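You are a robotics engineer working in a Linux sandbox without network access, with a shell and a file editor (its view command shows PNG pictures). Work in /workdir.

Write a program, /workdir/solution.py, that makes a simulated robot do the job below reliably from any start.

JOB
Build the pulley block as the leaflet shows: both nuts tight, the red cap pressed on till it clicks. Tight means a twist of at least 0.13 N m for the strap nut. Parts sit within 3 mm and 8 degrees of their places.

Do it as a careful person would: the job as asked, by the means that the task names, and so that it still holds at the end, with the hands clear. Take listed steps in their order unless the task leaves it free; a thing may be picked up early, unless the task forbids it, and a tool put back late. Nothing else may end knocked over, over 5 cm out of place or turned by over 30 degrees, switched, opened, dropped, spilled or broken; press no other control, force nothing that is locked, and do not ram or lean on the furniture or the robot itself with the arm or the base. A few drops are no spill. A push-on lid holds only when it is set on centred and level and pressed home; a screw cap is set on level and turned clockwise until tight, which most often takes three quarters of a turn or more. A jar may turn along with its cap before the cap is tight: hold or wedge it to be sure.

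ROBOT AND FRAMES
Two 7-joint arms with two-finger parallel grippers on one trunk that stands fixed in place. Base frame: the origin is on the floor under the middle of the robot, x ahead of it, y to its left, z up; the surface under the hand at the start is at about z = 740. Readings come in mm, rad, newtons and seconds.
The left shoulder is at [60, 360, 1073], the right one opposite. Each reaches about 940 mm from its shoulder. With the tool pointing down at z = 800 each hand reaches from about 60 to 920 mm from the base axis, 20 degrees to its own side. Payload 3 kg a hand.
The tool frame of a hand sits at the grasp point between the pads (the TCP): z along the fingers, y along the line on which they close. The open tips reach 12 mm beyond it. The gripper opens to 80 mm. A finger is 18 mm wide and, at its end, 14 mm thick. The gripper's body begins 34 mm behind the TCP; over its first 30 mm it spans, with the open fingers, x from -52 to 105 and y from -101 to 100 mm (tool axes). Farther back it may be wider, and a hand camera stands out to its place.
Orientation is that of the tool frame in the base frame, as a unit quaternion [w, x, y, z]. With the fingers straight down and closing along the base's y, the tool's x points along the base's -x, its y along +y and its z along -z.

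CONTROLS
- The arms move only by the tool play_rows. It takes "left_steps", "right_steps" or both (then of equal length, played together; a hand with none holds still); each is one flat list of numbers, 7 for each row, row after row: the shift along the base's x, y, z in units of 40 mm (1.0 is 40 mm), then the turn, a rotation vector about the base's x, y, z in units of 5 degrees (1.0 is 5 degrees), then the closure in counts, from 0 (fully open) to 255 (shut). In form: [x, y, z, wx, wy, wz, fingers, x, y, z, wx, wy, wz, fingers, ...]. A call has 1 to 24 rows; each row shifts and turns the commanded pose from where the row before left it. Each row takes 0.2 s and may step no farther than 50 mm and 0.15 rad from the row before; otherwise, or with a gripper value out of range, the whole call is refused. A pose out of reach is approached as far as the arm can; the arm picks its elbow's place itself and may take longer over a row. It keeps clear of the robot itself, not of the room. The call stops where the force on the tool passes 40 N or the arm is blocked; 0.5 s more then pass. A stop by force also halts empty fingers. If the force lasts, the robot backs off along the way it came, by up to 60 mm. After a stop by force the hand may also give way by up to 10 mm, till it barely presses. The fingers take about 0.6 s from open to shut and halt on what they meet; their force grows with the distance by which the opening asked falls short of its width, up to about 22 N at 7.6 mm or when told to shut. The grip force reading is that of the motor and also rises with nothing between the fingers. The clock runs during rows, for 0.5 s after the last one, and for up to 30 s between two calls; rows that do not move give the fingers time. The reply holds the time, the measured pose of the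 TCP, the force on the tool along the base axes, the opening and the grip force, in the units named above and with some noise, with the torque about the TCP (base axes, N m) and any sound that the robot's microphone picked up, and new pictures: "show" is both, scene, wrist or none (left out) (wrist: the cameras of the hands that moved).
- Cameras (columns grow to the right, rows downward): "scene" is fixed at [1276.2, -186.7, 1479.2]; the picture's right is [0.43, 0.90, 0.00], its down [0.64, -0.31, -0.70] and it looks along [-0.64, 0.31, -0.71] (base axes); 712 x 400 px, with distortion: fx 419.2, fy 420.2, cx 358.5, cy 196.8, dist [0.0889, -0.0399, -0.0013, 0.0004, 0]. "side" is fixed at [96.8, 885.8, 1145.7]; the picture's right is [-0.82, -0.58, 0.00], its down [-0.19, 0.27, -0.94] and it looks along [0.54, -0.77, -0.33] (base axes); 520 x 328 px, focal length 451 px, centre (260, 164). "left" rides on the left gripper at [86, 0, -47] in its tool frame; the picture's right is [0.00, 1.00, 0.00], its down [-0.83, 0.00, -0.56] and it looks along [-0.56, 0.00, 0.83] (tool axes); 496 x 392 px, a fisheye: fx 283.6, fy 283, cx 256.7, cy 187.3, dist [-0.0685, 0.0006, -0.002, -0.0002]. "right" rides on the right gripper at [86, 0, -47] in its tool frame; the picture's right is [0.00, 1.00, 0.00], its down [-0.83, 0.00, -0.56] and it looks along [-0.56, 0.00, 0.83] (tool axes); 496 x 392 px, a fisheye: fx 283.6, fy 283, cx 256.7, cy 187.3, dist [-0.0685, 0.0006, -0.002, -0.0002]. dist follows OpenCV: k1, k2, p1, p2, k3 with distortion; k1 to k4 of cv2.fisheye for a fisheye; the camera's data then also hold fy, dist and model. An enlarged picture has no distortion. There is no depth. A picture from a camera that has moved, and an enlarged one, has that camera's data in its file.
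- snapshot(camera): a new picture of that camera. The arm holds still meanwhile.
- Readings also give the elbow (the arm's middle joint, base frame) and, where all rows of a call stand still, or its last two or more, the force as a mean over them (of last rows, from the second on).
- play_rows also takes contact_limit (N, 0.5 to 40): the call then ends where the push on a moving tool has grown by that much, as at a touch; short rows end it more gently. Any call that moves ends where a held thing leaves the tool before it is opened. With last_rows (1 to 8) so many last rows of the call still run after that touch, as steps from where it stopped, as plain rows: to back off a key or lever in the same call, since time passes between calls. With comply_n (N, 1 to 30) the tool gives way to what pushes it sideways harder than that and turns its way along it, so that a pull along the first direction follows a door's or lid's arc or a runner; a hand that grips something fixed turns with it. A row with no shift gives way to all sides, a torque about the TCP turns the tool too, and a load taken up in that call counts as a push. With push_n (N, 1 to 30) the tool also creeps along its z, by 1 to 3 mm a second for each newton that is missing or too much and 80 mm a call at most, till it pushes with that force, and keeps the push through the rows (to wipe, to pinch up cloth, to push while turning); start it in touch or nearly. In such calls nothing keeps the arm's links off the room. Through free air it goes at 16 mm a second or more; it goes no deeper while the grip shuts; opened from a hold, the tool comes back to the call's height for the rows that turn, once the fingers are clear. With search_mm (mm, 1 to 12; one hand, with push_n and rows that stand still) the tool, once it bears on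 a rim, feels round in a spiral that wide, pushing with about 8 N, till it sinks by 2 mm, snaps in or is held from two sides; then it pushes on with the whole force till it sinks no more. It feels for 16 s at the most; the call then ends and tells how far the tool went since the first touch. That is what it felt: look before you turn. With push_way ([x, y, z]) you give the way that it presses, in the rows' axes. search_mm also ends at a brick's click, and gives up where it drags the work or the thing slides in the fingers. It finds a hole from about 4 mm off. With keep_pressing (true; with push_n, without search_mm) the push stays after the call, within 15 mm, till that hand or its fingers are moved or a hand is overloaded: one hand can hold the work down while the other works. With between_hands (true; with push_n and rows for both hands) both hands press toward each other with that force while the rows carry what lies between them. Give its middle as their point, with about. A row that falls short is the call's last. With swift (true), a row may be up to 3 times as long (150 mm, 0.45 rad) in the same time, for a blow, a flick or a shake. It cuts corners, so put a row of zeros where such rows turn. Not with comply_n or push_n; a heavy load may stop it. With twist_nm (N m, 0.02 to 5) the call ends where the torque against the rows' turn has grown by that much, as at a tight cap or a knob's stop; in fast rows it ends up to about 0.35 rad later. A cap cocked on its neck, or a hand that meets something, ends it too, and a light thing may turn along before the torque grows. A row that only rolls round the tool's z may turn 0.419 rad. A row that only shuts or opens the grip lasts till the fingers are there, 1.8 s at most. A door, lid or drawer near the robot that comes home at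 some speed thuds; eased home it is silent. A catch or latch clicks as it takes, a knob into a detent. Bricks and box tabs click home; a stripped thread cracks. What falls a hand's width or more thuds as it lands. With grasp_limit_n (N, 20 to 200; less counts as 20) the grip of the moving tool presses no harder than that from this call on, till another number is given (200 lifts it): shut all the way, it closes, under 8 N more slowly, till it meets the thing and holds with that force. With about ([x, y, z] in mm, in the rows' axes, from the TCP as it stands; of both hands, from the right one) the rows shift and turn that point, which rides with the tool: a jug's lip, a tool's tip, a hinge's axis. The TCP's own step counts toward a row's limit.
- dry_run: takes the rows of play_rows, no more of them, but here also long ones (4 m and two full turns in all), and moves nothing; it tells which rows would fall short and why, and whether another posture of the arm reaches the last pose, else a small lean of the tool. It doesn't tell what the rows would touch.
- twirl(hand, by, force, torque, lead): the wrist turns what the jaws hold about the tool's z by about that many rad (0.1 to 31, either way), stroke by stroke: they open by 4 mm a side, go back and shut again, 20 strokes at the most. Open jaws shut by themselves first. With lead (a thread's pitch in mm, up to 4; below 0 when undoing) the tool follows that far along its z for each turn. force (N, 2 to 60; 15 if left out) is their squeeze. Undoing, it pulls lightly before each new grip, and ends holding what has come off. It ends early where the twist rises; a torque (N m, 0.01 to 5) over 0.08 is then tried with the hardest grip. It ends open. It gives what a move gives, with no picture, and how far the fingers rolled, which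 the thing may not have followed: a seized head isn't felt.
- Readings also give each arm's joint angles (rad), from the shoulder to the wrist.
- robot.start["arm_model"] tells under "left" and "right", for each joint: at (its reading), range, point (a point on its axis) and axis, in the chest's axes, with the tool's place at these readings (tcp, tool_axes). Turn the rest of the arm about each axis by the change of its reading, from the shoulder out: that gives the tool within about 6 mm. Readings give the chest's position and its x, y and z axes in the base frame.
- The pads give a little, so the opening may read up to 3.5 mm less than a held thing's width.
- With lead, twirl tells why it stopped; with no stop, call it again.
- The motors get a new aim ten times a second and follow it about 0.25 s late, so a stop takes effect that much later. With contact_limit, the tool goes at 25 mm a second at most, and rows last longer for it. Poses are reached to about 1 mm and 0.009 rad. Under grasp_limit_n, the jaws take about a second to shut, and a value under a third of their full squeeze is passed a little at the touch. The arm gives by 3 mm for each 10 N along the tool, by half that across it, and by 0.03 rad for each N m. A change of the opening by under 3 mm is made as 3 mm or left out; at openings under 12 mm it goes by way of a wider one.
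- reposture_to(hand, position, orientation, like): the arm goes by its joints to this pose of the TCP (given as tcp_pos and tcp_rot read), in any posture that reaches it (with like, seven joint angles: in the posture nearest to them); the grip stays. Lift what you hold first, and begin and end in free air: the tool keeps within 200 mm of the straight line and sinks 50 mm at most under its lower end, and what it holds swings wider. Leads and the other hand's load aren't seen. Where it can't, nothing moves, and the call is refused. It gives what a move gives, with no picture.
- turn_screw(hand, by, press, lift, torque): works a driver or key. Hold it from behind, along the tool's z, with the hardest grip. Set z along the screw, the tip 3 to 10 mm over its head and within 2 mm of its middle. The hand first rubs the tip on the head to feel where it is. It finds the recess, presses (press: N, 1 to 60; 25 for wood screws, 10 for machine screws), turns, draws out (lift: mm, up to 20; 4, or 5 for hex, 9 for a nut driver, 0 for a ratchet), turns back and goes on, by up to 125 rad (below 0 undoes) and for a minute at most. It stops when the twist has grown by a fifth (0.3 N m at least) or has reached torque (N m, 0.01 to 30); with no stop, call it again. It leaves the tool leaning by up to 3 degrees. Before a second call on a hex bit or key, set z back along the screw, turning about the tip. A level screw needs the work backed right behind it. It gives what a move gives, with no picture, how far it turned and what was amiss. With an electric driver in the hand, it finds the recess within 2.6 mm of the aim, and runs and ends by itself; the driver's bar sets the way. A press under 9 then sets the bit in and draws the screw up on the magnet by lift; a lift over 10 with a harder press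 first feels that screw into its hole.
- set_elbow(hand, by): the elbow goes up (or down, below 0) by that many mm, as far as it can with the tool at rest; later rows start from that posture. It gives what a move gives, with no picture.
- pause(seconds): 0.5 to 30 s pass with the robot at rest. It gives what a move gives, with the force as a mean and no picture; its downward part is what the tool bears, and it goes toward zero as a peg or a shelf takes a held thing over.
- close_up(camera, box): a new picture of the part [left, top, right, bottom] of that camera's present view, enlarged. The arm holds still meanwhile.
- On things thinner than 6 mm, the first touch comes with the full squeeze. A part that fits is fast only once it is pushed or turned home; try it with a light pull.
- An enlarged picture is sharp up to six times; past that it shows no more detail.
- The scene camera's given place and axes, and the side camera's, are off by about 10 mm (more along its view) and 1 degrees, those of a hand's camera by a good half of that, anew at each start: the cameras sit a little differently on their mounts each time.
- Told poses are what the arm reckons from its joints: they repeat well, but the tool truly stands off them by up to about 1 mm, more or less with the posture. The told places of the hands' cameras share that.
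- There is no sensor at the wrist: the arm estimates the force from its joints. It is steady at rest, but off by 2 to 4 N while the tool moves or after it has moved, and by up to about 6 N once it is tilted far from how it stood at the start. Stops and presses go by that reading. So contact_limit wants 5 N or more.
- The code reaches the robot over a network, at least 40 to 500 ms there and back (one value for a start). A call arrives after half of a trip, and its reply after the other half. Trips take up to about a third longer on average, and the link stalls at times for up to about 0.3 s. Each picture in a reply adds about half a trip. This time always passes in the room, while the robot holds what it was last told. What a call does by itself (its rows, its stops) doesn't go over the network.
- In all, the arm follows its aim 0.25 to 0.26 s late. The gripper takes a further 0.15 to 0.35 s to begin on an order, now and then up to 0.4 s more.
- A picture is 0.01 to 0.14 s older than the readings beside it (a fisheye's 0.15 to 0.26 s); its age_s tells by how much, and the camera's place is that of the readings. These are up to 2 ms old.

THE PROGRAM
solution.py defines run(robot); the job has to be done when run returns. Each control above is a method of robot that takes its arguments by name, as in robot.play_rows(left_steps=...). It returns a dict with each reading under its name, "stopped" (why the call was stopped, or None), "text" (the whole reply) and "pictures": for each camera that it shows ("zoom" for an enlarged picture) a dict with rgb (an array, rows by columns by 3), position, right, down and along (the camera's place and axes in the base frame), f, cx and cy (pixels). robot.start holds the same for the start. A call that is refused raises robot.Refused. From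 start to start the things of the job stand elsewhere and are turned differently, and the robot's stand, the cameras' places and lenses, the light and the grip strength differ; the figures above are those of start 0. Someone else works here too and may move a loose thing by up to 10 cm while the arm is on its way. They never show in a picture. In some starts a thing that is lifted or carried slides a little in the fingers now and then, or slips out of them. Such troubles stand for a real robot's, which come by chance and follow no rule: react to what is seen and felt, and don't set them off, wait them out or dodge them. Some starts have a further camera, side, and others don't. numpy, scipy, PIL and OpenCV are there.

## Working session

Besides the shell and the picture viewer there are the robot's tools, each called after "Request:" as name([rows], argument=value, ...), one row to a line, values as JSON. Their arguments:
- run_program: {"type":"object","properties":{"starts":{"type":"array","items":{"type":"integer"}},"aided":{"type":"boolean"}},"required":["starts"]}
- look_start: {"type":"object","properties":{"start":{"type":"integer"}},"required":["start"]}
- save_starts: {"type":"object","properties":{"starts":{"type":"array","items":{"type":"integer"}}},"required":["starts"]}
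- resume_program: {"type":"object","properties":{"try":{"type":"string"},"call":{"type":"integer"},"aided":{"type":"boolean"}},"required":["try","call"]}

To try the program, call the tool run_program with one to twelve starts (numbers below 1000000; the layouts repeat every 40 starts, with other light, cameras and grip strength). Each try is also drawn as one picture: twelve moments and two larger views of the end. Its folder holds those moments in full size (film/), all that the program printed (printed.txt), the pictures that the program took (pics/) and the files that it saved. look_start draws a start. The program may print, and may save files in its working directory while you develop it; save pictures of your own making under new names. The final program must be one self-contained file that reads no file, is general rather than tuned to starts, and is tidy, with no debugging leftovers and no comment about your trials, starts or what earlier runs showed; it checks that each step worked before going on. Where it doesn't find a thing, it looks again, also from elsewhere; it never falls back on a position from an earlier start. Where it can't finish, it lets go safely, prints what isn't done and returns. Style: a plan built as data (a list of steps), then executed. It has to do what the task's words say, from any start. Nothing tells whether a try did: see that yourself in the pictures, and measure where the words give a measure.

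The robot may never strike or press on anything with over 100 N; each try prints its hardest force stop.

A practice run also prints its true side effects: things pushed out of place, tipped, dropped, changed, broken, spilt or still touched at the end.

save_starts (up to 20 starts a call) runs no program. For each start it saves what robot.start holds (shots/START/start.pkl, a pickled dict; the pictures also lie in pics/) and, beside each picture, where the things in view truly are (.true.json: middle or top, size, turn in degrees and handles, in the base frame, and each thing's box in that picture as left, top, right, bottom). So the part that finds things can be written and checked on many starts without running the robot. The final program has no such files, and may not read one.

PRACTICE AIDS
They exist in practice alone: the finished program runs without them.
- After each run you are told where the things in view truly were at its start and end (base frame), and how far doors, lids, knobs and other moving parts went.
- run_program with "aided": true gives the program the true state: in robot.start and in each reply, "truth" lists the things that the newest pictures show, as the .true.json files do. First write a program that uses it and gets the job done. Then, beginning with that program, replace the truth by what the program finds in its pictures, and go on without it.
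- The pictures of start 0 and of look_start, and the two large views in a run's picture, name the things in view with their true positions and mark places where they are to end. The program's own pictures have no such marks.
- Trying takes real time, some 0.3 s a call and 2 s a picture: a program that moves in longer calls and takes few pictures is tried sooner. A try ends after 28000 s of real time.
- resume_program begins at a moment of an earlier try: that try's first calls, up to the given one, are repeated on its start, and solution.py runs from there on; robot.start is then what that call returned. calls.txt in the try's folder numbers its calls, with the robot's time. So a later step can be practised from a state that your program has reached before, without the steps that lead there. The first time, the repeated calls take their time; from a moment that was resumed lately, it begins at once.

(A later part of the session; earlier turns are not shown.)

Request:
run_program(starts=[46,76,40,43,47,50,53,54,55,56])

```text
start 46: the program ran to its end; ended at 1482 s after 646 calls; force stops 0; side effects: none; picture: runs/030_start46/film.png
truly, at the start (base frame, mm): bronze bush middle [559.0, 56.0, 756.0], turned 172.0 degrees; white sheave middle [761.0, 314.0, 756.0], turned -66.0 degrees; black spacer middle [786.0, 384.0, 756.0], turned 53.0 degrees; black spacer middle [850.0, 238.0, 756.0], turned -174.0 degrees; teak cheek middle [610.0, -218.0, 760.0], turned -90.0 degrees; bronze bush middle [541.0, 268.0, 747.0], turned -90.0 degrees; white sheave middle [724.0, 403.0, 755.0], turned -108.0 degrees; small becket eye middle [614.0, -53.0, 755.0], turned -99.0 degrees; large head eye middle [624.0, 34.0, 755.0], turned 124.0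 degrees; teak cheek middle [715.0, -218.0, 760.0], turned -90.0 degrees; bronze bush middle [866.0, 273.0, 756.0], turned 31.0 degrees; white sheave middle [684.0, 296.0, 756.0], turned -90.0 degrees; black spacer middle [598.0, 448.0, 747.0], turned 96.0 degrees; black spacer middle [745.0, 238.0, 756.0], turned -124.0 degrees; teak cheek middle [820.0, -218.0, 760.0], turned -90.0 degrees; steel strap middle [825.0, 50.0, 759.0], turned -90.0 degrees
truly, at the end (base frame, mm): bronze bush middle [716.0, 49.0, 767.0], turned 154.0 degrees; white sheave middle [715.0, 49.0, 767.0], turned -93.0 degrees; black spacer middle [716.0, 92.0, 767.0], turned 43.0 degrees; black spacer middle [716.0, 5.0, 811.0], turned 141.0 degrees; teak cheek middle [715.0, 48.0, 778.0], turned -90.0 degrees; bronze bush middle [716.0, 49.0, 811.0], turned 100.0 degrees; white sheave middle [716.0, 49.0, 811.0], turned -93.0 degrees; small becket eye middle [717.0, 108.0, 789.0], turned 88.0 degrees; large head eye middle [716.0, -16.0, 789.0], turned -89.0 degrees; teak cheek middle [716.0, 49.0, 800.0], turned -90.0 degrees; bronze bush middle [716.0, 49.0, 789.0], turned -92.0 degrees; white sheave middle [716.0, 49.0, 789.0], turned -119.0 degrees; black spacer middle [715.0, 4.0, 767.0], turned 50.0 degrees; black spacer middle [716.0, 92.0, 811.0], turned -77.0 degrees; teak cheek middle [716.0, 49.0, 822.0], turned -90.0 degrees; steel strap middle [716.0, 49.0, 828.0], turned -91.0 degrees
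The pulley block is built.
at 19 cap calls 646 pics 166 cpu 205 real 4020 MB 193

start 76: the program ran to its end; ended at 1587 s after 689 calls; force stops 0; side effects: none; picture: runs/030_start76/film.png
truly, at the start (base frame, mm): bronze bush middle [817.0, 217.0, 756.0], turned -96.0 degrees; white sheave middle [527.0, 362.0, 756.0], turned -179.0 degrees; black spacer middle [535.0, 460.0, 748.0], turned 170.0 degrees; black spacer middle [760.0, 385.0, 756.0], turned 76.0 degrees; teak cheek middle [560.0, -168.0, 760.0], turned -90.0 degrees; bronze bush middle [629.0, 273.0, 756.0], turned -112.0 degrees; white sheave middle [639.0, 397.0, 756.0], turned -99.0 degrees; small becket eye middle [524.0, 40.0, 755.0], turned 155.0 degrees; large head eye middle [823.0, 133.0, 755.0], turned 89.0 degrees; teak cheek middle [665.0, -168.0, 760.0], turned -90.0 degrees; bronze bush middle [717.0, 215.0, 756.0], turned -157.0 degrees; white sheave middle [743.0, 459.0, 754.0], turned -26.0 degrees; black spacer middle [586.0, 515.0, 747.0], turned -31.0 degrees; black spacer middle [784.0, 294.0, 756.0], turned 165.0 degrees; teak cheek middle [770.0, -168.0, 760.0], turned -90.0 degrees; steel strap middle [775.0, 100.0, 759.0], turned -90.0 degrees
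truly, at the end (base frame, mm): bronze bush middle [664.0, 99.0, 789.0], turned -102.0 degrees; white sheave middle [664.0, 99.0, 767.0], turned 148.0 degrees; black spacer middle [664.0, 56.0, 811.0], turned -38.0 degrees; black spacer middle [664.0, 56.0, 767.0], turned 31.0 degrees; teak cheek middle [664.0, 99.0, 778.0], turned -90.0 degrees; bronze bush middle [664.0, 100.0, 767.0], turned -116.0 degrees; white sheave middle [664.0, 99.0, 789.0], turned -142.0 degrees; small becket eye middle [664.0, 158.0, 789.0], turned 90.0 degrees; large head eye middle [664.0, 35.0, 789.0], turned -89.0 degrees; teak cheek middle [664.0, 100.0, 800.0], turned -89.0 degrees; bronze bush middle [664.0, 99.0, 811.0], turned 113.0 degrees; white sheave middle [663.0, 99.0, 811.0], turned -11.0 degrees; black spacer middle [665.0, 143.0, 767.0], turned -61.0 degrees; black spacer middle [664.0, 143.0, 811.0], turned 135.0 degrees; teak cheek middle [664.0, 100.0, 822.0], turned -90.0 degrees; steel strap middle [664.0, 100.0, 828.0], turned 90.0 degrees
The pulley block is built.
at 19 cap calls 689 pics 209 cpu 252 real 4226 MB 191

start 40: the program ran to its end; ended at 1336 s after 585 calls; force stops 0; side effects: none; picture: runs/030_start40/film.png
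truly, at the start (base frame, mm): bronze bush middle [556.0, 257.0, 756.0], turned 112.0 degrees; white sheave middle [597.0, 463.0, 753.0], turned -74.0 degrees; black spacer middle [617.0, 342.0, 756.0], turned -172.0 degrees; black spacer middle [611.0, 391.0, 756.0], turned 176.0 degrees; teak cheek middle [610.0, -168.0, 760.0], turned -90.0 degrees; bronze bush middle [850.0, 266.0, 756.0], turned 56.0 degrees; white sheave middle [749.0, 484.0, 747.0], turned -83.0 degrees; small becket eye middle [622.0, 128.0, 755.0], turned -174.0 degrees; large head eye middle [602.0, 63.0, 755.0], turned -168.0 degrees; teak cheek middle [715.0, -168.0, 760.0], turned -90.0 degrees; bronze bush middle [626.0, 260.0, 756.0], turned -99.0 degrees; white sheave middle [735.0, 376.0, 756.0], turned -105.0 degrees; black spacer middle [698.0, 474.0, 748.0], turned -3.0 degrees; black spacer middle [775.0, 303.0, 756.0], turned 47.0 degrees; teak cheek middle [820.0, -168.0, 760.0], turned -90.0 degrees; steel strap middle [825.0, 100.0, 759.0], turned -90.0 degrees
truly, at the end (base frame, mm): bronze bush middle [715.0, 100.0, 767.0], turned 79.0 degrees; white sheave middle [715.0, 100.0, 789.0], turned -61.0 degrees; black spacer middle [715.0, 144.0, 767.0], turned 172.0 degrees; black spacer middle [714.0, 57.0, 767.0], turned 145.0 degrees; teak cheek middle [714.0, 101.0, 778.0], turned -90.0 degrees; bronze bush middle [715.0, 100.0, 811.0], turned 10.0 degrees; white sheave middle [715.0, 100.0, 811.0], turned -40.0 degrees; small becket eye middle [714.0, 159.0, 789.0], turned 90.0 degrees; large head eye middle [715.0, 35.0, 789.0], turned -89.0 degrees; teak cheek middle [715.0, 100.0, 800.0], turned -90.0 degrees; bronze bush middle [715.0, 100.0, 789.0], turned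 -113.0 degrees; white sheave middle [715.0, 101.0, 767.0], turned -121.0 degrees; black spacer middle [715.0, 56.0, 811.0], turned 52.0 degrees; black spacer middle [714.0, 144.0, 811.0], turned 23.0 degrees; teak cheek middle [715.0, 100.0, 822.0], turned -90.0 degrees; steel strap middle [715.0, 100.0, 828.0], turned -90.0 degrees
The pulley block is built.
at 19 cap calls 585 pics 158 cpu 150 real 4375 MB 197

start 43: the program ran to its end; ended at 1272 s after 564 calls; force stops 0; side effects: none; picture: runs/030_start43/film.png
truly, at the start (base frame, mm): bronze bush middle [465.0, 67.0, 756.0], turned 30.0 degrees; white sheave middle [518.0, 416.0, 753.0], turned -49.0 degrees; black spacer middle [639.0, 428.0, 748.0], turned 3.0 degrees; black spacer middle [467.0, 263.0, 756.0], turned 0.0 degrees; teak cheek middle [510.0, -218.0, 760.0], turned -90.0 degrees; bronze bush middle [589.0, 174.0, 756.0], turned -117.0 degrees; white sheave middle [472.0, 328.0, 756.0], turned -104.0 degrees; small becket eye middle [514.0, 72.0, 755.0], turned 139.0 degrees; large head eye middle [554.0, -89.0, 756.0], turned -105.0 degrees; teak cheek middle [615.0, -218.0, 760.0], turned -90.0 degrees; bronze bush middle [644.0, 205.0, 756.0], turned -100.0 degrees; white sheave middle [615.0, 466.0, 747.0], turned -176.0 degrees; black spacer middle [568.0, 264.0, 756.0], turned 175.0 degrees; black spacer middle [753.0, 332.0, 756.0], turned 63.0 degrees; teak cheek middle [720.0, -218.0, 760.0], turned -90.0 degrees; steel strap middle [725.0, 50.0, 759.0], turned -90.0 degrees
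truly, at the end (base frame, mm): bronze bush middle [615.0, 50.0, 789.0], turned 71.0 degrees; white sheave middle [615.0, 50.0, 811.0], turned -58.0 degrees; black spacer middle [616.0, 6.0, 811.0], turned -50.0 degrees; black spacer middle [613.0, 94.0, 767.0], turned -14.0 degrees; teak cheek middle [614.0, 50.0, 778.0], turned -88.0 degrees; bronze bush middle [614.0, 50.0, 811.0], turned 163.0 degrees; white sheave middle [615.0, 50.0, 789.0], turned -124.0 degrees; small becket eye middle [612.0, 109.0, 789.0], turned 93.0 degrees; large head eye middle [616.0, -15.0, 789.0], turned -88.0 degrees; teak cheek middle [615.0, 50.0, 800.0], turned -88.0 degrees; bronze bush middle [615.0, 50.0, 767.0], turned -112.0 degrees; white sheave middle [615.0, 50.0, 767.0], turned 146.0 degrees; black spacer middle [613.0, 93.0, 811.0], turned 160.0 degrees; black spacer middle [616.0, 6.0, 767.0], turned 40.0 degrees; teak cheek middle [614.0, 50.0, 822.0], turned -88.0 degrees; steel strap middle [614.0, 50.0, 828.0], turned -88.0 degrees
The pulley block is built.
at 19 cap calls 564 pics 153 cpu 130 real 3759 MB 197

start 47: the program ran to its end; ended at 1397 s after 536 calls; force stops 0; side effects: none; picture: runs/030_start47/film.png
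truly, at the start (base frame, mm): bronze bush middle [583.0, 251.0, 756.0], turned 171.0 degrees; white sheave middle [770.0, 514.0, 747.0], turned -140.0 degrees; black spacer middle [791.0, 328.0, 756.0], turned 109.0 degrees; black spacer middle [839.0, 333.0, 756.0], turned 158.0 degrees; teak cheek middle [610.0, -168.0, 760.0], turned -90.0 degrees; bronze bush middle [653.0, 254.0, 756.0], turned 83.0 degrees; white sheave middle [753.0, 394.0, 756.0], turned -176.0 degrees; small becket eye middle [612.0, 155.0, 755.0], turned 118.0 degrees; large head eye middle [607.0, 68.0, 755.0], turned -130.0 degrees; teak cheek middle [715.0, -168.0, 760.0], turned -90.0 degrees; bronze bush middle [558.0, 7.0, 756.0], turned -17.0 degrees; white sheave middle [847.0, 390.0, 756.0], turned -94.0 degrees; black spacer middle [576.0, 504.0, 747.0], turned -147.0 degrees; black spacer middle [647.0, 331.0, 756.0], turned 148.0 degrees; teak cheek middle [820.0, -168.0, 760.0], turned -90.0 degrees; steel strap middle [825.0, 100.0, 759.0], turned -90.0 degrees
truly, at the end (base frame, mm): bronze bush middle [715.0, 100.0, 767.0], turned 143.0 degrees; white sheave middle [715.0, 100.0, 789.0], turned -168.0 degrees; black spacer middle [716.0, 56.0, 767.0], turned 81.0 degrees; black spacer middle [716.0, 144.0, 811.0], turned 128.0 degrees; teak cheek middle [716.0, 100.0, 778.0], turned -90.0 degrees; bronze bush middle [715.0, 100.0, 789.0], turned 82.0 degrees; white sheave middle [715.0, 100.0, 767.0], turned 168.0 degrees; small becket eye middle [716.0, 160.0, 789.0], turned 90.0 degrees; large head eye middle [715.0, 35.0, 789.0], turned -90.0 degrees; teak cheek middle [716.0, 100.0, 800.0], turned -90.0 degrees; bronze bush middle [715.0, 100.0, 811.0], turned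 -5.0 degrees; white sheave middle [715.0, 100.0, 811.0], turned -109.0 degrees; black spacer middle [715.0, 144.0, 767.0], turned -171.0 degrees; black spacer middle [715.0, 56.0, 811.0], turned 119.0 degrees; teak cheek middle [716.0, 100.0, 822.0], turned -90.0 degrees; steel strap middle [715.0, 101.0, 828.0], turned 89.0 degrees
The pulley block is built.
at 19 cap calls 536 pics 147 cpu 121 real 4781 MB 195

start 50: the program ran to its end; ended at 896 s after 478 calls; force stops 0; side effects: none; picture: runs/030_start50/film.png
truly, at the start (base frame, mm): bronze bush middle [689.0, 213.0, 756.0], turned -159.0 degrees; white sheave middle [775.0, 338.0, 756.0], turned 33.0 degrees; black spacer middle [593.0, 474.0, 747.0], turned 85.0 degrees; black spacer middle [641.0, 304.0, 756.0], turned 33.0 degrees; teak cheek middle [610.0, -168.0, 760.0], turned -90.0 degrees; bronze bush middle [557.0, 11.0, 756.0], turned 0.0 degrees; white sheave middle [656.0, 497.0, 747.0], turned 62.0 degrees; small becket eye middle [632.0, 144.0, 755.0], turned 5.0 degrees; large head eye middle [832.0, -57.0, 755.0], turned 4.0 degrees; teak cheek middle [715.0, -168.0, 760.0], turned -90.0 degrees; bronze bush middle [808.0, 261.0, 756.0], turned -180.0 degrees; white sheave middle [758.0, 453.0, 755.0], turned 141.0 degrees; black spacer middle [852.0, 432.0, 756.0], turned -98.0 degrees; black spacer middle [681.0, 396.0, 756.0], turned -81.0 degrees; teak cheek middle [820.0, -168.0, 760.0], turned -90.0 degrees; steel strap middle [825.0, 100.0, 759.0], turned -90.0 degrees
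truly, at the end (base frame, mm): bronze bush middle [715.0, 100.0, 811.0], turned 144.0 degrees; white sheave middle [715.0, 101.0, 767.0], turned 14.0 degrees; black spacer middle [714.0, 144.0, 811.0], turned 85.0 degrees; black spacer middle [715.0, 56.0, 767.0], turned 2.0 degrees; teak cheek middle [715.0, 101.0, 778.0], turned -90.0 degrees; bronze bush middle [715.0, 100.0, 767.0], turned -20.0 degrees; white sheave middle [714.0, 100.0, 789.0], turned 47.0 degrees; small becket eye middle [715.0, 160.0, 789.0], turned 90.0 degrees; large head eye middle [716.0, 35.0, 789.0], turned -88.0 degrees; teak cheek middle [715.0, 101.0, 800.0], turned -90.0 degrees; bronze bush middle [715.0, 100.0, 789.0], turned 170.0 degrees; white sheave middle [715.0, 101.0, 811.0], turned 166.0 degrees; black spacer middle [714.0, 56.0, 811.0], turned -143.0 degrees; black spacer middle [715.0, 144.0, 767.0], turned -91.0 degrees; teak cheek middle [715.0, 100.0, 822.0], turned -90.0 degrees; steel strap middle [797.0, 97.0, 751.0], turned -92.0 degrees
Stopped: the strap cannot be taken where it lies. Not done: thread the strap, screw the nut, screw the nut, thread the washer, press the cap, square the block in its jig.
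at 15 strap calls 478 pics 142 cpu 163 real 1440 MB 194

start 53: the program ran to its end; ended at 1348 s after 553 calls; force stops 0; side effects: none; picture: runs/030_start53/film.png
truly, at the start (base frame, mm): bronze bush middle [731.0, 142.0, 756.0], turned -4.0 degrees; white sheave middle [625.0, 302.0, 756.0], turned -109.0 degrees; black spacer middle [803.0, 286.0, 756.0], turned 53.0 degrees; black spacer middle [734.0, 347.0, 756.0], turned -169.0 degrees; teak cheek middle [610.0, -218.0, 760.0], turned -90.0 degrees; bronze bush middle [559.0, 91.0, 756.0], turned 94.0 degrees; white sheave middle [722.0, 422.0, 752.0], turned -143.0 degrees; small becket eye middle [581.0, -105.0, 755.0], turned 136.0 degrees; large head eye middle [652.0, -87.0, 756.0], turned 93.0 degrees; teak cheek middle [715.0, -218.0, 760.0], turned -90.0 degrees; bronze bush middle [641.0, 193.0, 756.0], turned -80.0 degrees; white sheave middle [826.0, 467.0, 747.0], turned -100.0 degrees; black spacer middle [693.0, 297.0, 756.0], turned 147.0 degrees; black spacer middle [599.0, 238.0, 756.0], turned -26.0 degrees; teak cheek middle [820.0, -218.0, 760.0], turned -90.0 degrees; steel strap middle [825.0, 50.0, 759.0], turned -90.0 degrees
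truly, at the end (base frame, mm): bronze bush middle [715.0, 50.0, 811.0], turned -4.0 degrees; white sheave middle [715.0, 49.0, 767.0], turned -136.0 degrees; black spacer middle [715.0, 93.0, 811.0], turned 23.0 degrees; black spacer middle [715.0, 94.0, 767.0], turned 177.0 degrees; teak cheek middle [715.0, 49.0, 778.0], turned -89.0 degrees; bronze bush middle [715.0, 49.0, 767.0], turned 93.0 degrees; white sheave middle [715.0, 50.0, 811.0], turned -128.0 degrees; small becket eye middle [715.0, 109.0, 789.0], turned 91.0 degrees; large head eye middle [716.0, -15.0, 789.0], turned -89.0 degrees; teak cheek middle [715.0, 50.0, 800.0], turned -90.0 degrees; bronze bush middle [715.0, 50.0, 789.0], turned -96.0 degrees; white sheave middle [715.0, 49.0, 789.0], turned -145.0 degrees; black spacer middle [715.0, 6.0, 767.0], turned 119.0 degrees; black spacer middle [716.0, 5.0, 811.0], turned -152.0 degrees; teak cheek middle [715.0, 50.0, 822.0], turned -90.0 degrees; steel strap middle [715.0, 50.0, 828.0], turned -90.0 degrees
The pulley block is built.
at 19 cap calls 553 pics 152 cpu 131 real 4487 MB 198

start 54: the program ran to its end; ended at 1616 s after 747 calls; force stops 7, the hardest at 111 N; side effects: none; picture: runs/030_start54/film.png
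truly, at the start (base frame, mm): bronze bush middle [421.0, 45.0, 756.0], turned 99.0 degrees; white sheave middle [452.0, 283.0, 756.0], turned -169.0 degrees; black spacer middle [619.0, 235.0, 756.0], turned -43.0 degrees; black spacer middle [536.0, 270.0, 756.0], turned -153.0 degrees; teak cheek middle [460.0, -268.0, 760.0], turned -90.0 degrees; bronze bush middle [701.0, 127.0, 756.0], turned -79.0 degrees; white sheave middle [635.0, 304.0, 756.0], turned -175.0 degrees; small becket eye middle [439.0, -30.0, 755.0], turned 65.0 degrees; large head eye middle [632.0, -120.0, 755.0], turned -44.0 degrees; teak cheek middle [565.0, -268.0, 760.0], turned -90.0 degrees; bronze bush middle [468.0, 91.0, 756.0], turned 44.0 degrees; white sheave middle [440.0, 403.0, 747.0], turned 140.0 degrees; black spacer middle [510.0, 327.0, 756.0], turned 10.0 degrees; black spacer middle [560.0, 403.0, 747.0], turned -168.0 degrees; teak cheek middle [670.0, -268.0, 760.0], turned -90.0 degrees; steel strap middle [675.0, 0.0, 759.0], turned -90.0 degrees
truly, at the end (base frame, mm): bronze bush middle [493.0, 79.0, 790.0], turned 64.0 degrees; white sheave middle [492.0, 80.0, 768.0], turned 97.0 degrees; black spacer middle [527.0, 108.0, 768.0], turned -101.0 degrees; black spacer middle [461.0, 50.0, 812.0], turned 83.0 degrees; teak cheek middle [493.0, 80.0, 779.0], turned -141.0 degrees; bronze bush middle [495.0, 77.0, 812.0], turned -163.0 degrees; white sheave middle [493.0, 79.0, 790.0], turned 103.0 degrees; small becket eye middle [540.0, 116.0, 790.0], turned 39.0 degrees; large head eye middle [442.0, 39.0, 790.0], turned -143.0 degrees; teak cheek middle [494.0, 78.0, 801.0], turned -141.0 degrees; bronze bush middle [492.0, 80.0, 768.0], turned 13.0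 degrees; white sheave middle [495.0, 77.0, 812.0], turned 65.0 degrees; black spacer middle [458.0, 53.0, 768.0], turned -74.0 degrees; black spacer middle [530.0, 105.0, 812.0], turned 109.0 degrees; teak cheek middle [496.0, 77.0, 823.0], turned -142.0 degrees; steel strap middle [496.0, 77.0, 828.0], turned -142.0 degrees
Stopped: the nut cannot be laid down. Not done: screw the nut, thread the washer, press the cap, square the block in its jig.
at 17 nut calls 747 pics 224 cpu 219 real 4215 MB 198

start 55: the program ran to its end; ended at 1495 s after 575 calls; force stops 0; side effects: none; picture: runs/030_start55/film.png
truly, at the start (base frame, mm): bronze bush middle [670.0, 55.0, 756.0], turned -138.0 degrees; white sheave middle [609.0, 205.0, 756.0], turned 2.0 degrees; black spacer middle [844.0, 132.0, 756.0], turned -158.0 degrees; black spacer middle [571.0, 147.0, 756.0], turned 0.0 degrees; teak cheek middle [610.0, -318.0, 760.0], turned -90.0 degrees; bronze bush middle [858.0, 78.0, 756.0], turned -142.0 degrees; white sheave middle [716.0, 294.0, 756.0], turned 151.0 degrees; small becket eye middle [616.0, -12.0, 755.0], turned 8.0 degrees; large head eye middle [593.0, -114.0, 755.0], turned 161.0 degrees; teak cheek middle [715.0, -318.0, 760.0], turned -90.0 degrees; bronze bush middle [694.0, 100.0, 756.0], turned 4.0 degrees; white sheave middle [844.0, 223.0, 756.0], turned 14.0 degrees; black spacer middle [656.0, 133.0, 756.0], turned 149.0 degrees; black spacer middle [609.0, 339.0, 747.0], turned 146.0 degrees; teak cheek middle [820.0, -318.0, 760.0], turned -90.0 degrees; steel strap middle [825.0, -50.0, 759.0], turned -90.0 degrees
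truly, at the end (base frame, mm): bronze bush middle [715.0, -51.0, 789.0], turned 173.0 degrees; white sheave middle [715.0, -51.0, 767.0], turned -8.0 degrees; black spacer middle [715.0, -94.0, 811.0], turned 172.0 degrees; black spacer middle [715.0, -7.0, 767.0], turned -14.0 degrees; teak cheek middle [715.0, -50.0, 778.0], turned -90.0 degrees; bronze bush middle [715.0, -51.0, 811.0], turned 144.0 degrees; white sheave middle [716.0, -51.0, 789.0], turned 126.0 degrees; small becket eye middle [715.0, 9.0, 789.0], turned 91.0 degrees; large head eye middle [716.0, -116.0, 789.0], turned -89.0 degrees; teak cheek middle [715.0, -51.0, 800.0], turned -90.0 degrees; bronze bush middle [715.0, -51.0, 767.0], turned -11.0 degrees; white sheave middle [715.0, -50.0, 811.0], turned -15.0 degrees; black spacer middle [714.0, -7.0, 811.0], turned 115.0 degrees; black spacer middle [716.0, -94.0, 767.0], turned 111.0 degrees; teak cheek middle [715.0, -50.0, 822.0], turned -90.0 degrees; steel strap middle [715.0, -50.0, 828.0], turned 91.0 degrees
The pulley block is built.
at 19 cap calls 575 pics 154 cpu 144 real 4229 MB 190

start 56: the program ran to its end; ended at 1339 s after 561 calls; force stops 1, the hardest at 40 N; side effects: none; picture: runs/030_start56/film.png
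truly, at the start (base frame, mm): bronze bush middle [665.0, 219.0, 756.0], turned 6.0 degrees; white sheave middle [486.0, 416.0, 756.0], turned -155.0 degrees; black spacer middle [647.0, 389.0, 756.0], turned 163.0 degrees; black spacer middle [514.0, 518.0, 747.0], turned -17.0 degrees; teak cheek middle [510.0, -168.0, 760.0], turned -90.0 degrees; bronze bush middle [566.0, 249.0, 756.0], turned -139.0 degrees; white sheave middle [571.0, 364.0, 756.0], turned -96.0 degrees; small becket eye middle [490.0, 32.0, 755.0], turned -150.0 degrees; large head eye middle [527.0, -59.0, 755.0], turned 144.0 degrees; teak cheek middle [615.0, -168.0, 760.0], turned -90.0 degrees; bronze bush middle [441.0, 197.0, 747.0], turned -89.0 degrees; white sheave middle [715.0, 390.0, 756.0], turned -90.0 degrees; black spacer middle [701.0, 446.0, 756.0], turned 98.0 degrees; black spacer middle [508.0, 333.0, 756.0], turned -8.0 degrees; teak cheek middle [720.0, -168.0, 760.0], turned -90.0 degrees; steel strap middle [725.0, 100.0, 759.0], turned -90.0 degrees
truly, at the end (base frame, mm): bronze bush middle [615.0, 99.0, 789.0], turned -67.0 degrees; white sheave middle [615.0, 99.0, 811.0], turned -128.0 degrees; black spacer middle [615.0, 143.0, 767.0], turned 150.0 degrees; black spacer middle [615.0, 143.0, 811.0], turned -35.0 degrees; teak cheek middle [615.0, 99.0, 800.0], turned -90.0 degrees; bronze bush middle [615.0, 99.0, 767.0], turned -151.0 degrees; white sheave middle [616.0, 100.0, 767.0], turned -129.0 degrees; small becket eye middle [615.0, 158.0, 789.0], turned 89.0 degrees; large head eye middle [616.0, 34.0, 789.0], turned -88.0 degrees; teak cheek middle [615.0, 99.0, 778.0], turned -90.0 degrees; bronze bush middle [615.0, 99.0, 811.0], turned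 -67.0 degrees; white sheave middle [615.0, 99.0, 789.0], turned -120.0 degrees; black spacer middle [615.0, 56.0, 811.0], turned 53.0 degrees; black spacer middle [615.0, 55.0, 767.0], turned -37.0 degrees; teak cheek middle [615.0, 99.0, 822.0], turned -90.0 degrees; steel strap middle [615.0, 99.0, 828.0], turned -90.0 degrees
The pulley block is built.
at 19 cap calls 561 pics 154 cpu 139 real 3569 MB 196
```

```bash
cd /workdir; cat > dev/tr.sh <<'EOF'
#!/bin/bash
# notable lines of a trace
grep -v "  fit \|  seen \|  base \|shut to" runs/$1/trace.txt | grep -v "play_rows.*contact_limit.*w [0-9.]* *$" | cut -c1-${2:-200}
EOF
chmod +x dev/tr.sh; dev/tr.sh 030_start54 230 | sed -n '/STEP 15/,$p' | head -70
```

```text
 617 1194.3 STEP 15 strap cpu 206 real 1640
 624 1206.1   take strap r (668 -73 761 y133 p0 r0)->(564 1 838 y89 p0 r0) drop 0 cost 4 sh 0.7 st 594 w 21.5 g 41 
 630 1216.8   bring True bottom 77.5 lat [0.1 -0.4]
 633 1221.4   SEAT strap [0.8 -0.3 0.7] tilt 1.0 yaw 0.1
 633 1221.4 STEP 16 nut cpu 209 real 1689
 644 1241.0   take nut r (718 -38 767 y15 p0 r0)->(564 45 848 y89 p0 r0) drop 0 cost 1 sh 1.0 st 652 w 19.7 g 41 
 651 1251.8     play_rows r {'contact_limit': 7.0} tcp [565.6 45.6 861.4] F [2.0 -0.9 1.9] w 19.7 STOP:stopped in row 4 (right hand): the force on the tool changed by as much as was asked; the commanded pose now lies on the row's 
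 661 1264.8     play_rows r {'contact_limit': 7.0} tcp [564.6 45.0 854.7] F [-0.9 -2.4 4.3] w 19.7 STOP:stopped in row 5 (right hand): the force on the tool changed by as much as was asked; the commanded pose now lies on the row's
 661 1264.8   bring True bottom 87.1 lat [0.1 -1.0]
 662 1267.2     play_rows r {'push_n': 4} tcp [564.8 45.3 854.7] F [-1.4 -3.5 3.9] w 19.7    
 663 1286.2     twirl r {'by': 6.3, 'force': 15, 'torque': 0.2, 'lead': 1.0} tcp [565.4 46.6 853.0] F [2.7 -1.6 0.7] w 31.9   rolled 6.283 
 664 1346.6     twirl r {'by': 20, 'force': 15, 'torque': 0.2, 'lead': 1.0} tcp [565.3 45.8 846.3] F [-0.6 -1.0 0.7] w 31.9   rolled 15.708 
 665 1407.5     twirl r {'by': 20, 'force': 15, 'torque': 0.2, 'lead': 1.0} tcp [567.7 44.6 841.7] F [2.0 -0.2 1.0] w 31.9   rolled 12.566 
 666 1437.9     twirl r {'by': 20, 'force': 15, 'torque': 0.2, 'lead': 1.0} tcp [568.5 44.6 840.8] F [1.3 -2.0 3.0] w 32.2 STOP:the twist at the wrist rose to the torque asked for  rolled 2.915 
 667 1451.4     twirl r {'by': 20, 'force': 15, 'torque': 0.2, 'lead': 1.0} tcp [567.8 45.2 840.6] F [1.1 -0.8 3.9] w 31.9 STOP:the twist at the wrist rose to the torque asked for  rolled 0.367 
 674 1466.8   SEAT nut [0.3 -2.6 5.3] tilt 4.5 yaw 0.8
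 674 1466.8   LEAD HOME nut
 682 1484.0   take nut l (566 45 853 y-13 p-2 r3)->(563 46 848 y-14 p0 r0) drop 0 cost 3 sh 1.0 st 520 w 19.7 g 41 
 683 1486.3     play_rows l {'contact_limit': 7.0} tcp [564.3 45.7 853.8] F [-0.4 -3.2 -0.3] w 19.4 STOP:stopped in row 7 (left hand): the force on the tool changed by as much as was asked; the commanded pose now lies on the row's
 684 1488.8     play_rows l {'push_n': 4} tcp [564.4 45.8 853.7] F [0.4 -2.0 3.9] w 19.4    
 685 1500.4     twirl l {'by': 6.3, 'force': 15, 'torque': 0.2, 'lead': 1.0} tcp [563.7 46.3 854.0] F [-1.3 -0.5 -0.5] w 31.6 STOP:the twist at the wrist rose to the torque asked for  rolled 0.035 
 686 1512.5     twirl l {'by': 20, 'force': 15, 'torque': 0.2, 'lead': 1.0} tcp [564.1 46.3 854.0] F [0.2 0.0 -0.8] w 31.6 STOP:the twist at the wrist rose to the torque asked for  rolled 0.0 
 688 1514.6   SEAT nut [-1.4 -2.7 4.2] tilt 2.9 yaw -1.3
 688 1514.6 STEP 17 nut cpu 214 real 3885
 699 1535.8   take nut r (484 2 767 y15 p18 r0)->(474 -44 768 y59 p11 r0) drop 0 cost 24 RELAY sh 1.0 st 437 w 19.7 g 41 
 712 1556.8   take nut r (473 -42 768 y45 p0 r0)->(563 -41 848 y75 p0 r0) drop 0 cost 0 sh 1.0 st 444 w 20.6 g 40 
 718 1566.6     play_rows r {'contact_limit': 7.0} tcp [561.1 -41.6 857.7] F [1.7 -0.3 -3.7] w 20.3 STOP:stopped in row 4 (right hand): the force on the tool changed by as much as was asked; the commanded pose now lies on the row'
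 725 1573.5   bring False bottom 136.4 lat [-56.8 18.0]
 725 1573.5   SET ASIDE nut
 726 1576.9     play_rows r {} tcp [486.1 10.7 869.3] F [2.9 0.2 -4.5] w 19.7 STOP:stopped in row 5 (right hand): the force on the tool passed its limit at 46 N (the readings are from after the stop); the commanded pose is now the
 728 1580.3     play_rows r {} tcp [467.2 47.2 844.4] F [0.0 -3.1 -1.0] w 20.3 STOP:stopped in row 7 (right hand): the force on the tool passed its limit at 54 N (the readings are from after the stop); the commanded pose is now th
 730 1583.4     play_rows r {} tcp [464.8 57.9 843.9] F [-0.2 -3.3 2.1] w 20.3 STOP:stopped in row 5 (right hand): the force on the tool passed its limit at 48 N (the readings are from after the stop); the commanded pose is now th
 732 1586.6     play_rows r {} tcp [462.9 63.0 843.5] F [-0.9 -1.4 5.9] w 13.3 STOP:stopped in row 5 (right hand): the force on the tool passed its limit at 111 N (the readings are from after the stop); the commanded pose is now t
 734 1589.7     play_rows r {} tcp [463.9 63.1 844.1] F [3.6 2.3 5.2] w 13.3 STOP:stopped in row 5 (right hand): the force on the tool passed its limit at 89 N (the readings are from after the stop); the commanded pose is now the 
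 736 1592.8     play_rows r {} tcp [463.0 65.4 843.6] F [3.2 1.6 6.1] w 13.0 STOP:stopped in row 5 (right hand): the force on the tool passed its limit at 51 N (the readings are from after the stop); the commanded pose is now the 
 738 1595.8     play_rows r {} tcp [463.7 32.2 852.7] F [0.3 -1.0 3.1] w 13.3 STOP:stopped in row 5 (right hand): the force on the tool passed its limit at 40 N (the readings are from after the stop); the commanded pose is now the
 743 1607.7        JOINTS right [-2.04 0.35 1.77 2.27 -0.41 0.98 -0.02] [540 -520 1020]
 744 1609.2        JOINTS right [-2.04 0.35 1.77 2.27 -0.41 0.98 -0.02] [540 -520 1020]
 745 1610.4        JOINTS right [-2.04 0.35 1.77 2.27 -0.41 0.98 -0.02] [540 -520 1020]
 746 1615.0     reposture_to r {'position': [540.0, -520.1, 1020.0], 'orientation': [0.001, 0.001, 1.0, 0.0], 'like': [0.361, -0.086, 0.094, 2.173, 0.012, 1.056, 0.443]} tcp [540.2 -520.3 1019.8] F [2.3 -0.1 1.0] w 23.2    
```

View /workdir/runs/030_start54/film.png

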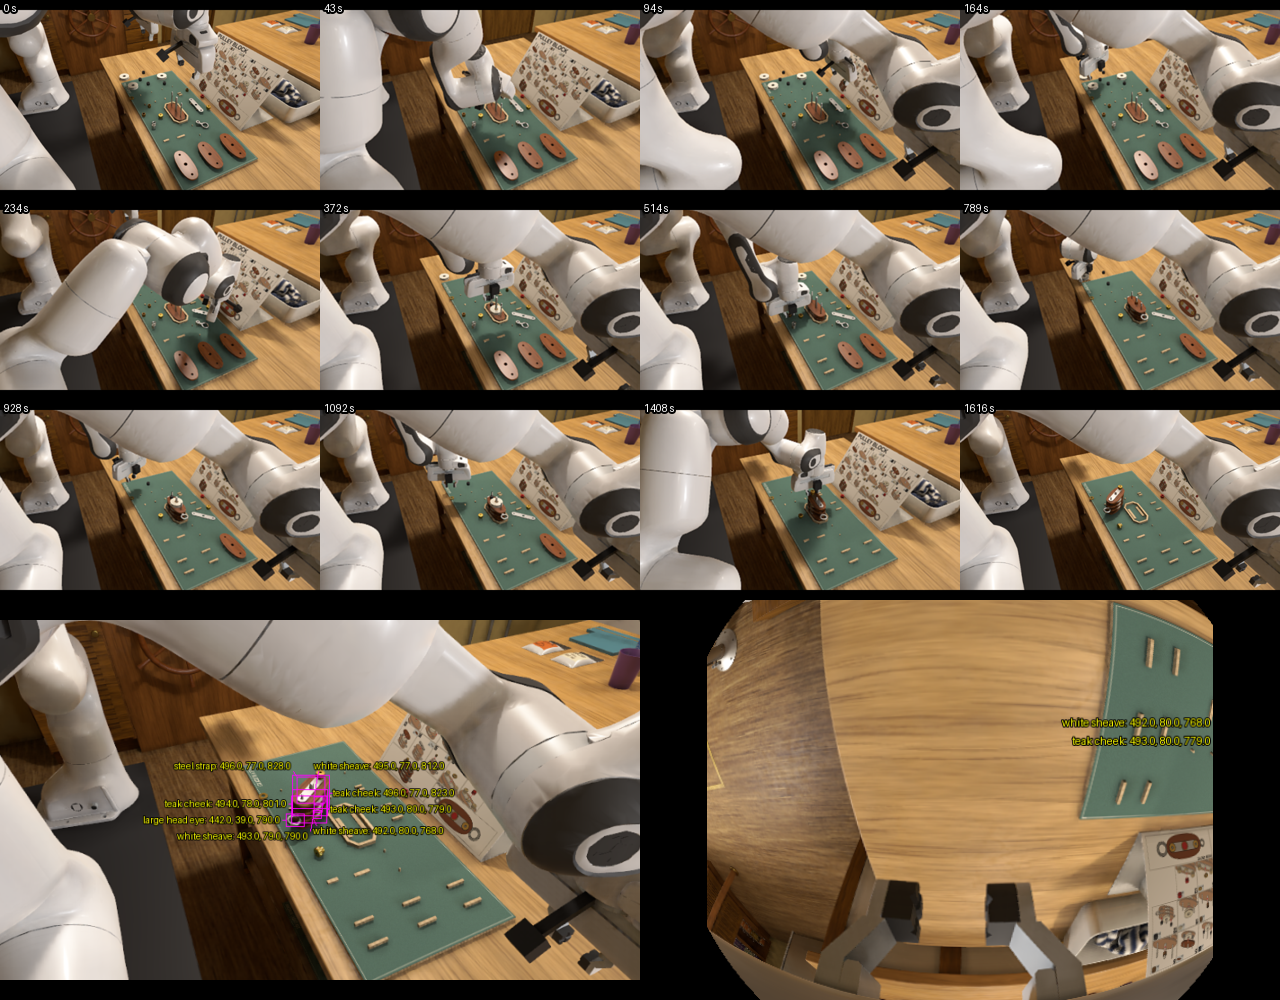

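```bash
cd /workdir && sed -n '/STEP 16/,/SET ASIDE/p' runs/030_start54/trace.txt | grep -v "twirl" | cut -c1-175; grep -h -A3 "take nut.*848" runs/030_start{46,76,40,43,47,53,55,56}/trace.txt | grep -c xx; grep -h -B1 "bring" runs/030_start*/trace.txt | grep -A1 "tcp.* 8[45][0-9]\.[0-9]\] " | grep -A1 "w \(19\|20\)" | cut -c1-130 | grep -v "^--" | paste - - | awk '{$1=$1};1' | sed 's/play_rows//; s/{.contact_limit.: 7.0}//' | cut -c1-170
```

```text
 633 1221.4 STEP 16 nut cpu 209 real 1689
 635 1224.8      fit examine nut pic 204 sup 0.60 d [-1.4 1.7 1.6] rot [0.6 0.6 0.6]
 635 1224.8      fit examine nut pic 204 sup 0.31 d [1.1 0.0 -1.0] rot [-0.8 -2.5 -0.1]
 635 1224.8      fit examine nut pic 204 sup 0.60 d [-1.4 1.7 1.6] rot [0.6 0.6 0.6]
 635 1224.8      fit examine nut pic 204 sup 0.31 d [1.2 0.0 -1.2] rot [-0.7 -2.5 0.2]
 637 1229.5      fit examine nut pic 205 sup 0.72 d [-1.2 -0.7 2.5] rot [0.1 0.2 -0.2]
 637 1229.5      fit examine nut pic 205 sup 0.24 d [0.0 0.3 5.9] rot [1.4 0.4 1.3]
 640 1234.5      fit there nut pic 206 sup 0.58 d [0.1 0.7 0.4] rot [0.5 0.7 -0.1]
 643 1239.5     play_rows r {'contact_limit': 7.0} tcp [719.0 -38.6 767.5] F [1.3 -3.0 4.4] w 31.3    
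 644 1241.0      shut to 19.7
 644 1241.0   take nut r (718 -38 767 y15 p0 r0)->(564 45 848 y89 p0 r0) drop 0 cost 1 sh 1.0 st 652 w 19.7 g 41 
 646 1244.7      fit load nut pic 207 sup 0.70 d [-1.2 -0.6 0.4] rot [-27.4 0.2 -0.0]
 646 1244.7      fit load nut pic 207 sup 0.33 d [0.1 -0.3 0.4] rot [1.3 -1.3 -0.0]
 647 1244.7      fit pins PINS pic 208 sup 0.52 d [0.0 0.4 0.2] rot [0.0 0.0 6.0]
 647 1244.7      base [564.3 2.2 748.7] 89.9
 651 1251.8     play_rows r {'contact_limit': 7.0} tcp [565.6 45.6 861.4] F [2.0 -0.9 1.9] w 19.7 STOP:stopped in row 4 (right hand): the force on the tool changed by as much 
 654 1255.1      fit load nut pic 209 sup 0.68 d [-0.1 -0.9 -1.3] rot [-26.6 0.2 0.0]
 654 1255.1      fit load nut pic 209 sup 0.29 d [0.3 -0.1 0.1] rot [0.9 -1.9 0.0]
 655 1255.1      fit pins PINS pic 210 sup 0.37 d [-0.8 0.7 0.4] rot [0.0 0.0 6.4]
 655 1255.1      base [563.5 2.9 749.1] 90.3
 661 1264.8     play_rows r {'contact_limit': 7.0} tcp [564.6 45.0 854.7] F [-0.9 -2.4 4.3] w 19.7 STOP:stopped in row 5 (right hand): the force on the tool changed by as much
 661 1264.8   bring True bottom 87.1 lat [0.1 -1.0]
 662 1267.2     play_rows r {'push_n': 4} tcp [564.8 45.3 854.7] F [-1.4 -3.5 3.9] w 19.7    
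 669 1453.6      fit inspect nut pic 211 sup 0.27 d [2.0 0.9 7.0] rot [-0.1 7.7 0.6]
 669 1453.6      fit inspect nut pic 211 sup 0.25 d [0.8 -0.1 -0.6] rot [0.1 -1.9 -0.5]
 672 1461.0      fit inspect nut pic 212 sup 0.17 d [1.6 -0.2 -4.6] rot [-1.0 4.7 0.0]
 674 1466.8      fit inspect nut pic 213 sup 0.47 d [2.7 -0.3 5.2] rot [4.3 1.2 0.8]
 674 1466.8      fit inspect nut pic 213 sup 0.32 d [0.7 -0.9 -1.3] rot [-3.5 -1.4 0.4]
 674 1466.8   SEAT nut [0.3 -2.6 5.3] tilt 4.5 yaw 0.8
 674 1466.8   LEAD HOME nut
 681 1482.6     play_rows l {'contact_limit': 7.0} tcp [566.0 45.7 853.9] F [-0.2 -1.7 -0.3] w 29.9    
 682 1484.0      shut to 19.7
 682 1484.0   take nut l (566 45 853 y-13 p-2 r3)->(563 46 848 y-14 p0 r0) drop 0 cost 3 sh 1.0 st 520 w 19.7 g 41 
 683 1486.3     play_rows l {'contact_limit': 7.0} tcp [564.3 45.7 853.8] F [-0.4 -3.2 -0.3] w 19.4 STOP:stopped in row 7 (left hand): the force on the tool changed by as much
 684 1488.8     play_rows l {'push_n': 4} tcp [564.4 45.8 853.7] F [0.4 -2.0 3.9] w 19.4    
 688 1514.6      fit inspect nut pic 214 sup 0.56 d [3.0 -1.7 4.2] rot [2.0 2.1 -1.3]
 688 1514.6      fit inspect nut pic 214 sup 0.35 d [0.7 -0.4 -0.7] rot [-1.0 -0.8 -1.2]
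 688 1514.6   SEAT nut [-1.4 -2.7 4.2] tilt 2.9 yaw -1.3
 688 1514.6 STEP 17 nut cpu 214 real 3885
 691 1523.5      fit examine nut pic 215 sup 0.66 d [-0.3 1.2 0.7] rot [0.3 0.8 -1.8]
 691 1523.5      fit examine nut pic 215 sup 0.28 d [0.2 -0.1 0.2] rot [-1.0 -1.7 0.1]
 691 1523.5      fit examine nut pic 215 sup 0.66 d [-0.4 1.2 1.0] rot [0.3 1.1 1.6]
 691 1523.5      fit examine nut pic 215 sup 0.29 d [2.2 0.4 -1.9] rot [0.2 -3.1 -0.9]
 694 1528.2      fit there nut pic 216 sup 0.64 d [-0.5 -0.4 -0.1] rot [-0.1 0.8 0.2]
 698 1534.5     play_rows r {'contact_limit': 7.0} tcp [484.4 3.1 767.1] F [2.8 -1.1 2.3] w 31.9    
 699 1535.8      shut to 19.7
 699 1535.8   take nut r (484 2 767 y15 p18 r0)->(474 -44 768 y59 p11 r0) drop 0 cost 24 RELAY sh 1.0 st 437 w 19.7 g 41 
 701 1541.4     play_rows r {'contact_limit': 7.0} tcp [474.9 -44.1 769.2] F [2.0 -1.1 4.1] w 19.7    
 704 1545.4      fit examine nut pic 217 sup 0.72 d [-2.4 0.1 1.8] rot [0.5 0.7 -0.7]
 704 1545.4      fit examine nut pic 217 sup 0.31 d [0.9 0.5 -1.1] rot [0.2 -2.4 -3.9]
 707 1549.1      fit there nut pic 218 sup 0.61 d [-0.3 -1.0 0.8] rot [0.1 0.6 -0.2]
 711 1555.4     play_rows r {'contact_limit': 7.0} tcp [473.8 -42.4 767.8] F [2.0 -0.9 3.2] w 29.6    
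 712 1556.8      shut to 20.6
 712 1556.8   take nut r (473 -42 768 y45 p0 r0)->(563 -41 848 y75 p0 r0) drop 0 cost 0 sh 1.0 st 444 w 20.6 g 40 
 714 1560.7      fit load nut pic 219 sup 0.63 d [-0.9 -1.5 1.2] rot [-26.5 7.5 -0.0]
 714 1560.7      fit load nut pic 219 sup 0.24 d [-0.1 -0.1 0.3] rot [1.9 -0.4 -0.0]
 715 1560.7      fit pins PINS pic 220 sup 0.44 d [1.0 -1.0 0.5] rot [0.0 -0.0 -0.1]
 715 1560.7      base [564.6 2.0 749.5] 84.2
 718 1566.6     play_rows r {'contact_limit': 7.0} tcp [561.1 -41.6 857.7] F [1.7 -0.3 -3.7] w 20.3 STOP:stopped in row 4 (right hand): the force on the tool changed by as muc
 721 1569.9      fit load nut pic 221 sup 0.68 d [-1.5 -1.3 -1.4] rot [-41.1 15.5 -0.6]
 721 1569.9      fit load nut pic 221 sup 0.29 d [0.1 0.3 -0.1] rot [1.8 -1.1 -0.0]
 722 1569.9      fit pins PINS pic 222 sup 0.00 d [0.0 0.0 0.0] rot [0.0 0.0 0.0]
 722 1569.9      base [564.6 2.0 749.5] 84.2
 724 1573.5      fit load nut pic 223 sup 0.81 d [-0.6 -2.6 -0.4] rot [-37.7 14.4 -0.2]
 724 1573.5      fit load nut pic 223 sup 0.41 d [-1.7 1.6 -0.2] rot [-0.2 -0.1 0.3]
 725 1573.5      fit pins PINS pic 224 sup 0.00 d [0.0 0.0 0.0] rot [0.0 0.0 0.0]
 725 1573.5      base [564.6 2.0 749.5] 84.2
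 725 1573.5   bring False bottom 136.4 lat [-56.8 18.0]
 725 1573.5   SET ASIDE nut
0
445 767.6  l  tcp [717.6 145.3 859.7] F [-3.0 0.9 -0.4] w 19.6 STOP:stopped in row 4 (left ha 446 768.7 bring False bottom 98.1 lat [-0.9 -0.3]
465 799.1  l  tcp [716.2 147.5 857.7] F [-1.7 0.6 1.9] w 19.6 STOP:stopped in row 5 (left han 465 799.1 bring True bottom 88.4 lat [-0.6 1.1]
502 1028.8  r  tcp [711.5 57.1 854.7] F [0.8 0.0 0.5] w 19.8 STOP:stopped in row 5 (right hand 502 1028.8 bring True bottom 88.4 lat [0.5 -0.1]
463 793.1  r  tcp [615.2 94.3 854.5] F [0.3 -0.8 1.2] w 20.5 STOP:stopped in row 6 (right han 463 793.1 bring True bottom 87.5 lat [1.0 0.4]
497 1002.6  r  tcp [611.4 4.1 854.6] F [0.5 -0.5 0.5] w 19.8 STOP:stopped in row 5 (right hand 497 1002.6 bring True bottom 87.9 lat [0.5 -0.8]
511 917.1  l  tcp [714.9 95.3 859.3] F [-0.5 2.2 0.9] w 20.4 STOP:stopped in row 5 (left hand 511 917.1 bring True bottom 88.9 lat [0.1 0.9]
547 1141.7  l  tcp [713.0 4.9 854.6] F [0.2 0.7 -0.6] w 20.9 STOP:stopped in row 6 (left hand) 547 1141.7 bring True bottom 87.9 lat [-0.2 0.8]
415 703.3  l  tcp [716.0 141.7 854.3] F [3.0 -0.7 -2.0] w 19.8 STOP:stopped in row 5 (left ha 415 703.3 bring True bottom 88.1 lat [0.1 -0.4]
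443 806.4  l  tcp [716.7 93.8 854.3] F [-0.3 -0.6 1.6] w 19.8 STOP:stopped in row 5 (left han 443 806.4 bring True bottom 87.8 lat [0.4 0.6]
661 1264.8  r  tcp [564.6 45.0 854.7] F [-0.9 -2.4 4.3] w 19.7 STOP:stopped in row 5 (right ha 661 1264.8 bring True bottom 87.1 lat [0.1 -1.0]
488 1162.8  r  tcp [711.2 -94.7 855.8] F [1.2 0.1 -0.8] w 19.8 STOP:stopped in row 6 (right ha 488 1162.8 bring True bottom 88.0 lat [0.0 -0.4]
469 861.6  l  tcp [616.8 146.7 856.1] F [0.8 0.9 0.1] w 19.8 STOP:stopped in row 5 (left hand 469 861.6 bring True bottom 87.8 lat [0.5 0.7]
496 1069.5  l  tcp [611.1 56.4 854.8] F [0.3 0.5 -0.1] w 20.7 STOP:stopped in row 5 (left hand 496 1069.5 bring True bottom 87.9 lat [-0.1 -0.1]
523 1011.0  l  tcp [664.9 142.6 854.9] F [-0.6 0.0 1.3] w 20.5 STOP:stopped in row 5 (left han 523 1011.0 bring True bottom 88.6 lat [-0.2 0.5]
564 1242.8  r  tcp [661.9 54.3 856.8] F [-2.0 -4.0 3.4] w 19.8 STOP:stopped in row 5 (right ha 564 1242.8 bring True bottom 88.5 lat [0.8 -1.1]
```

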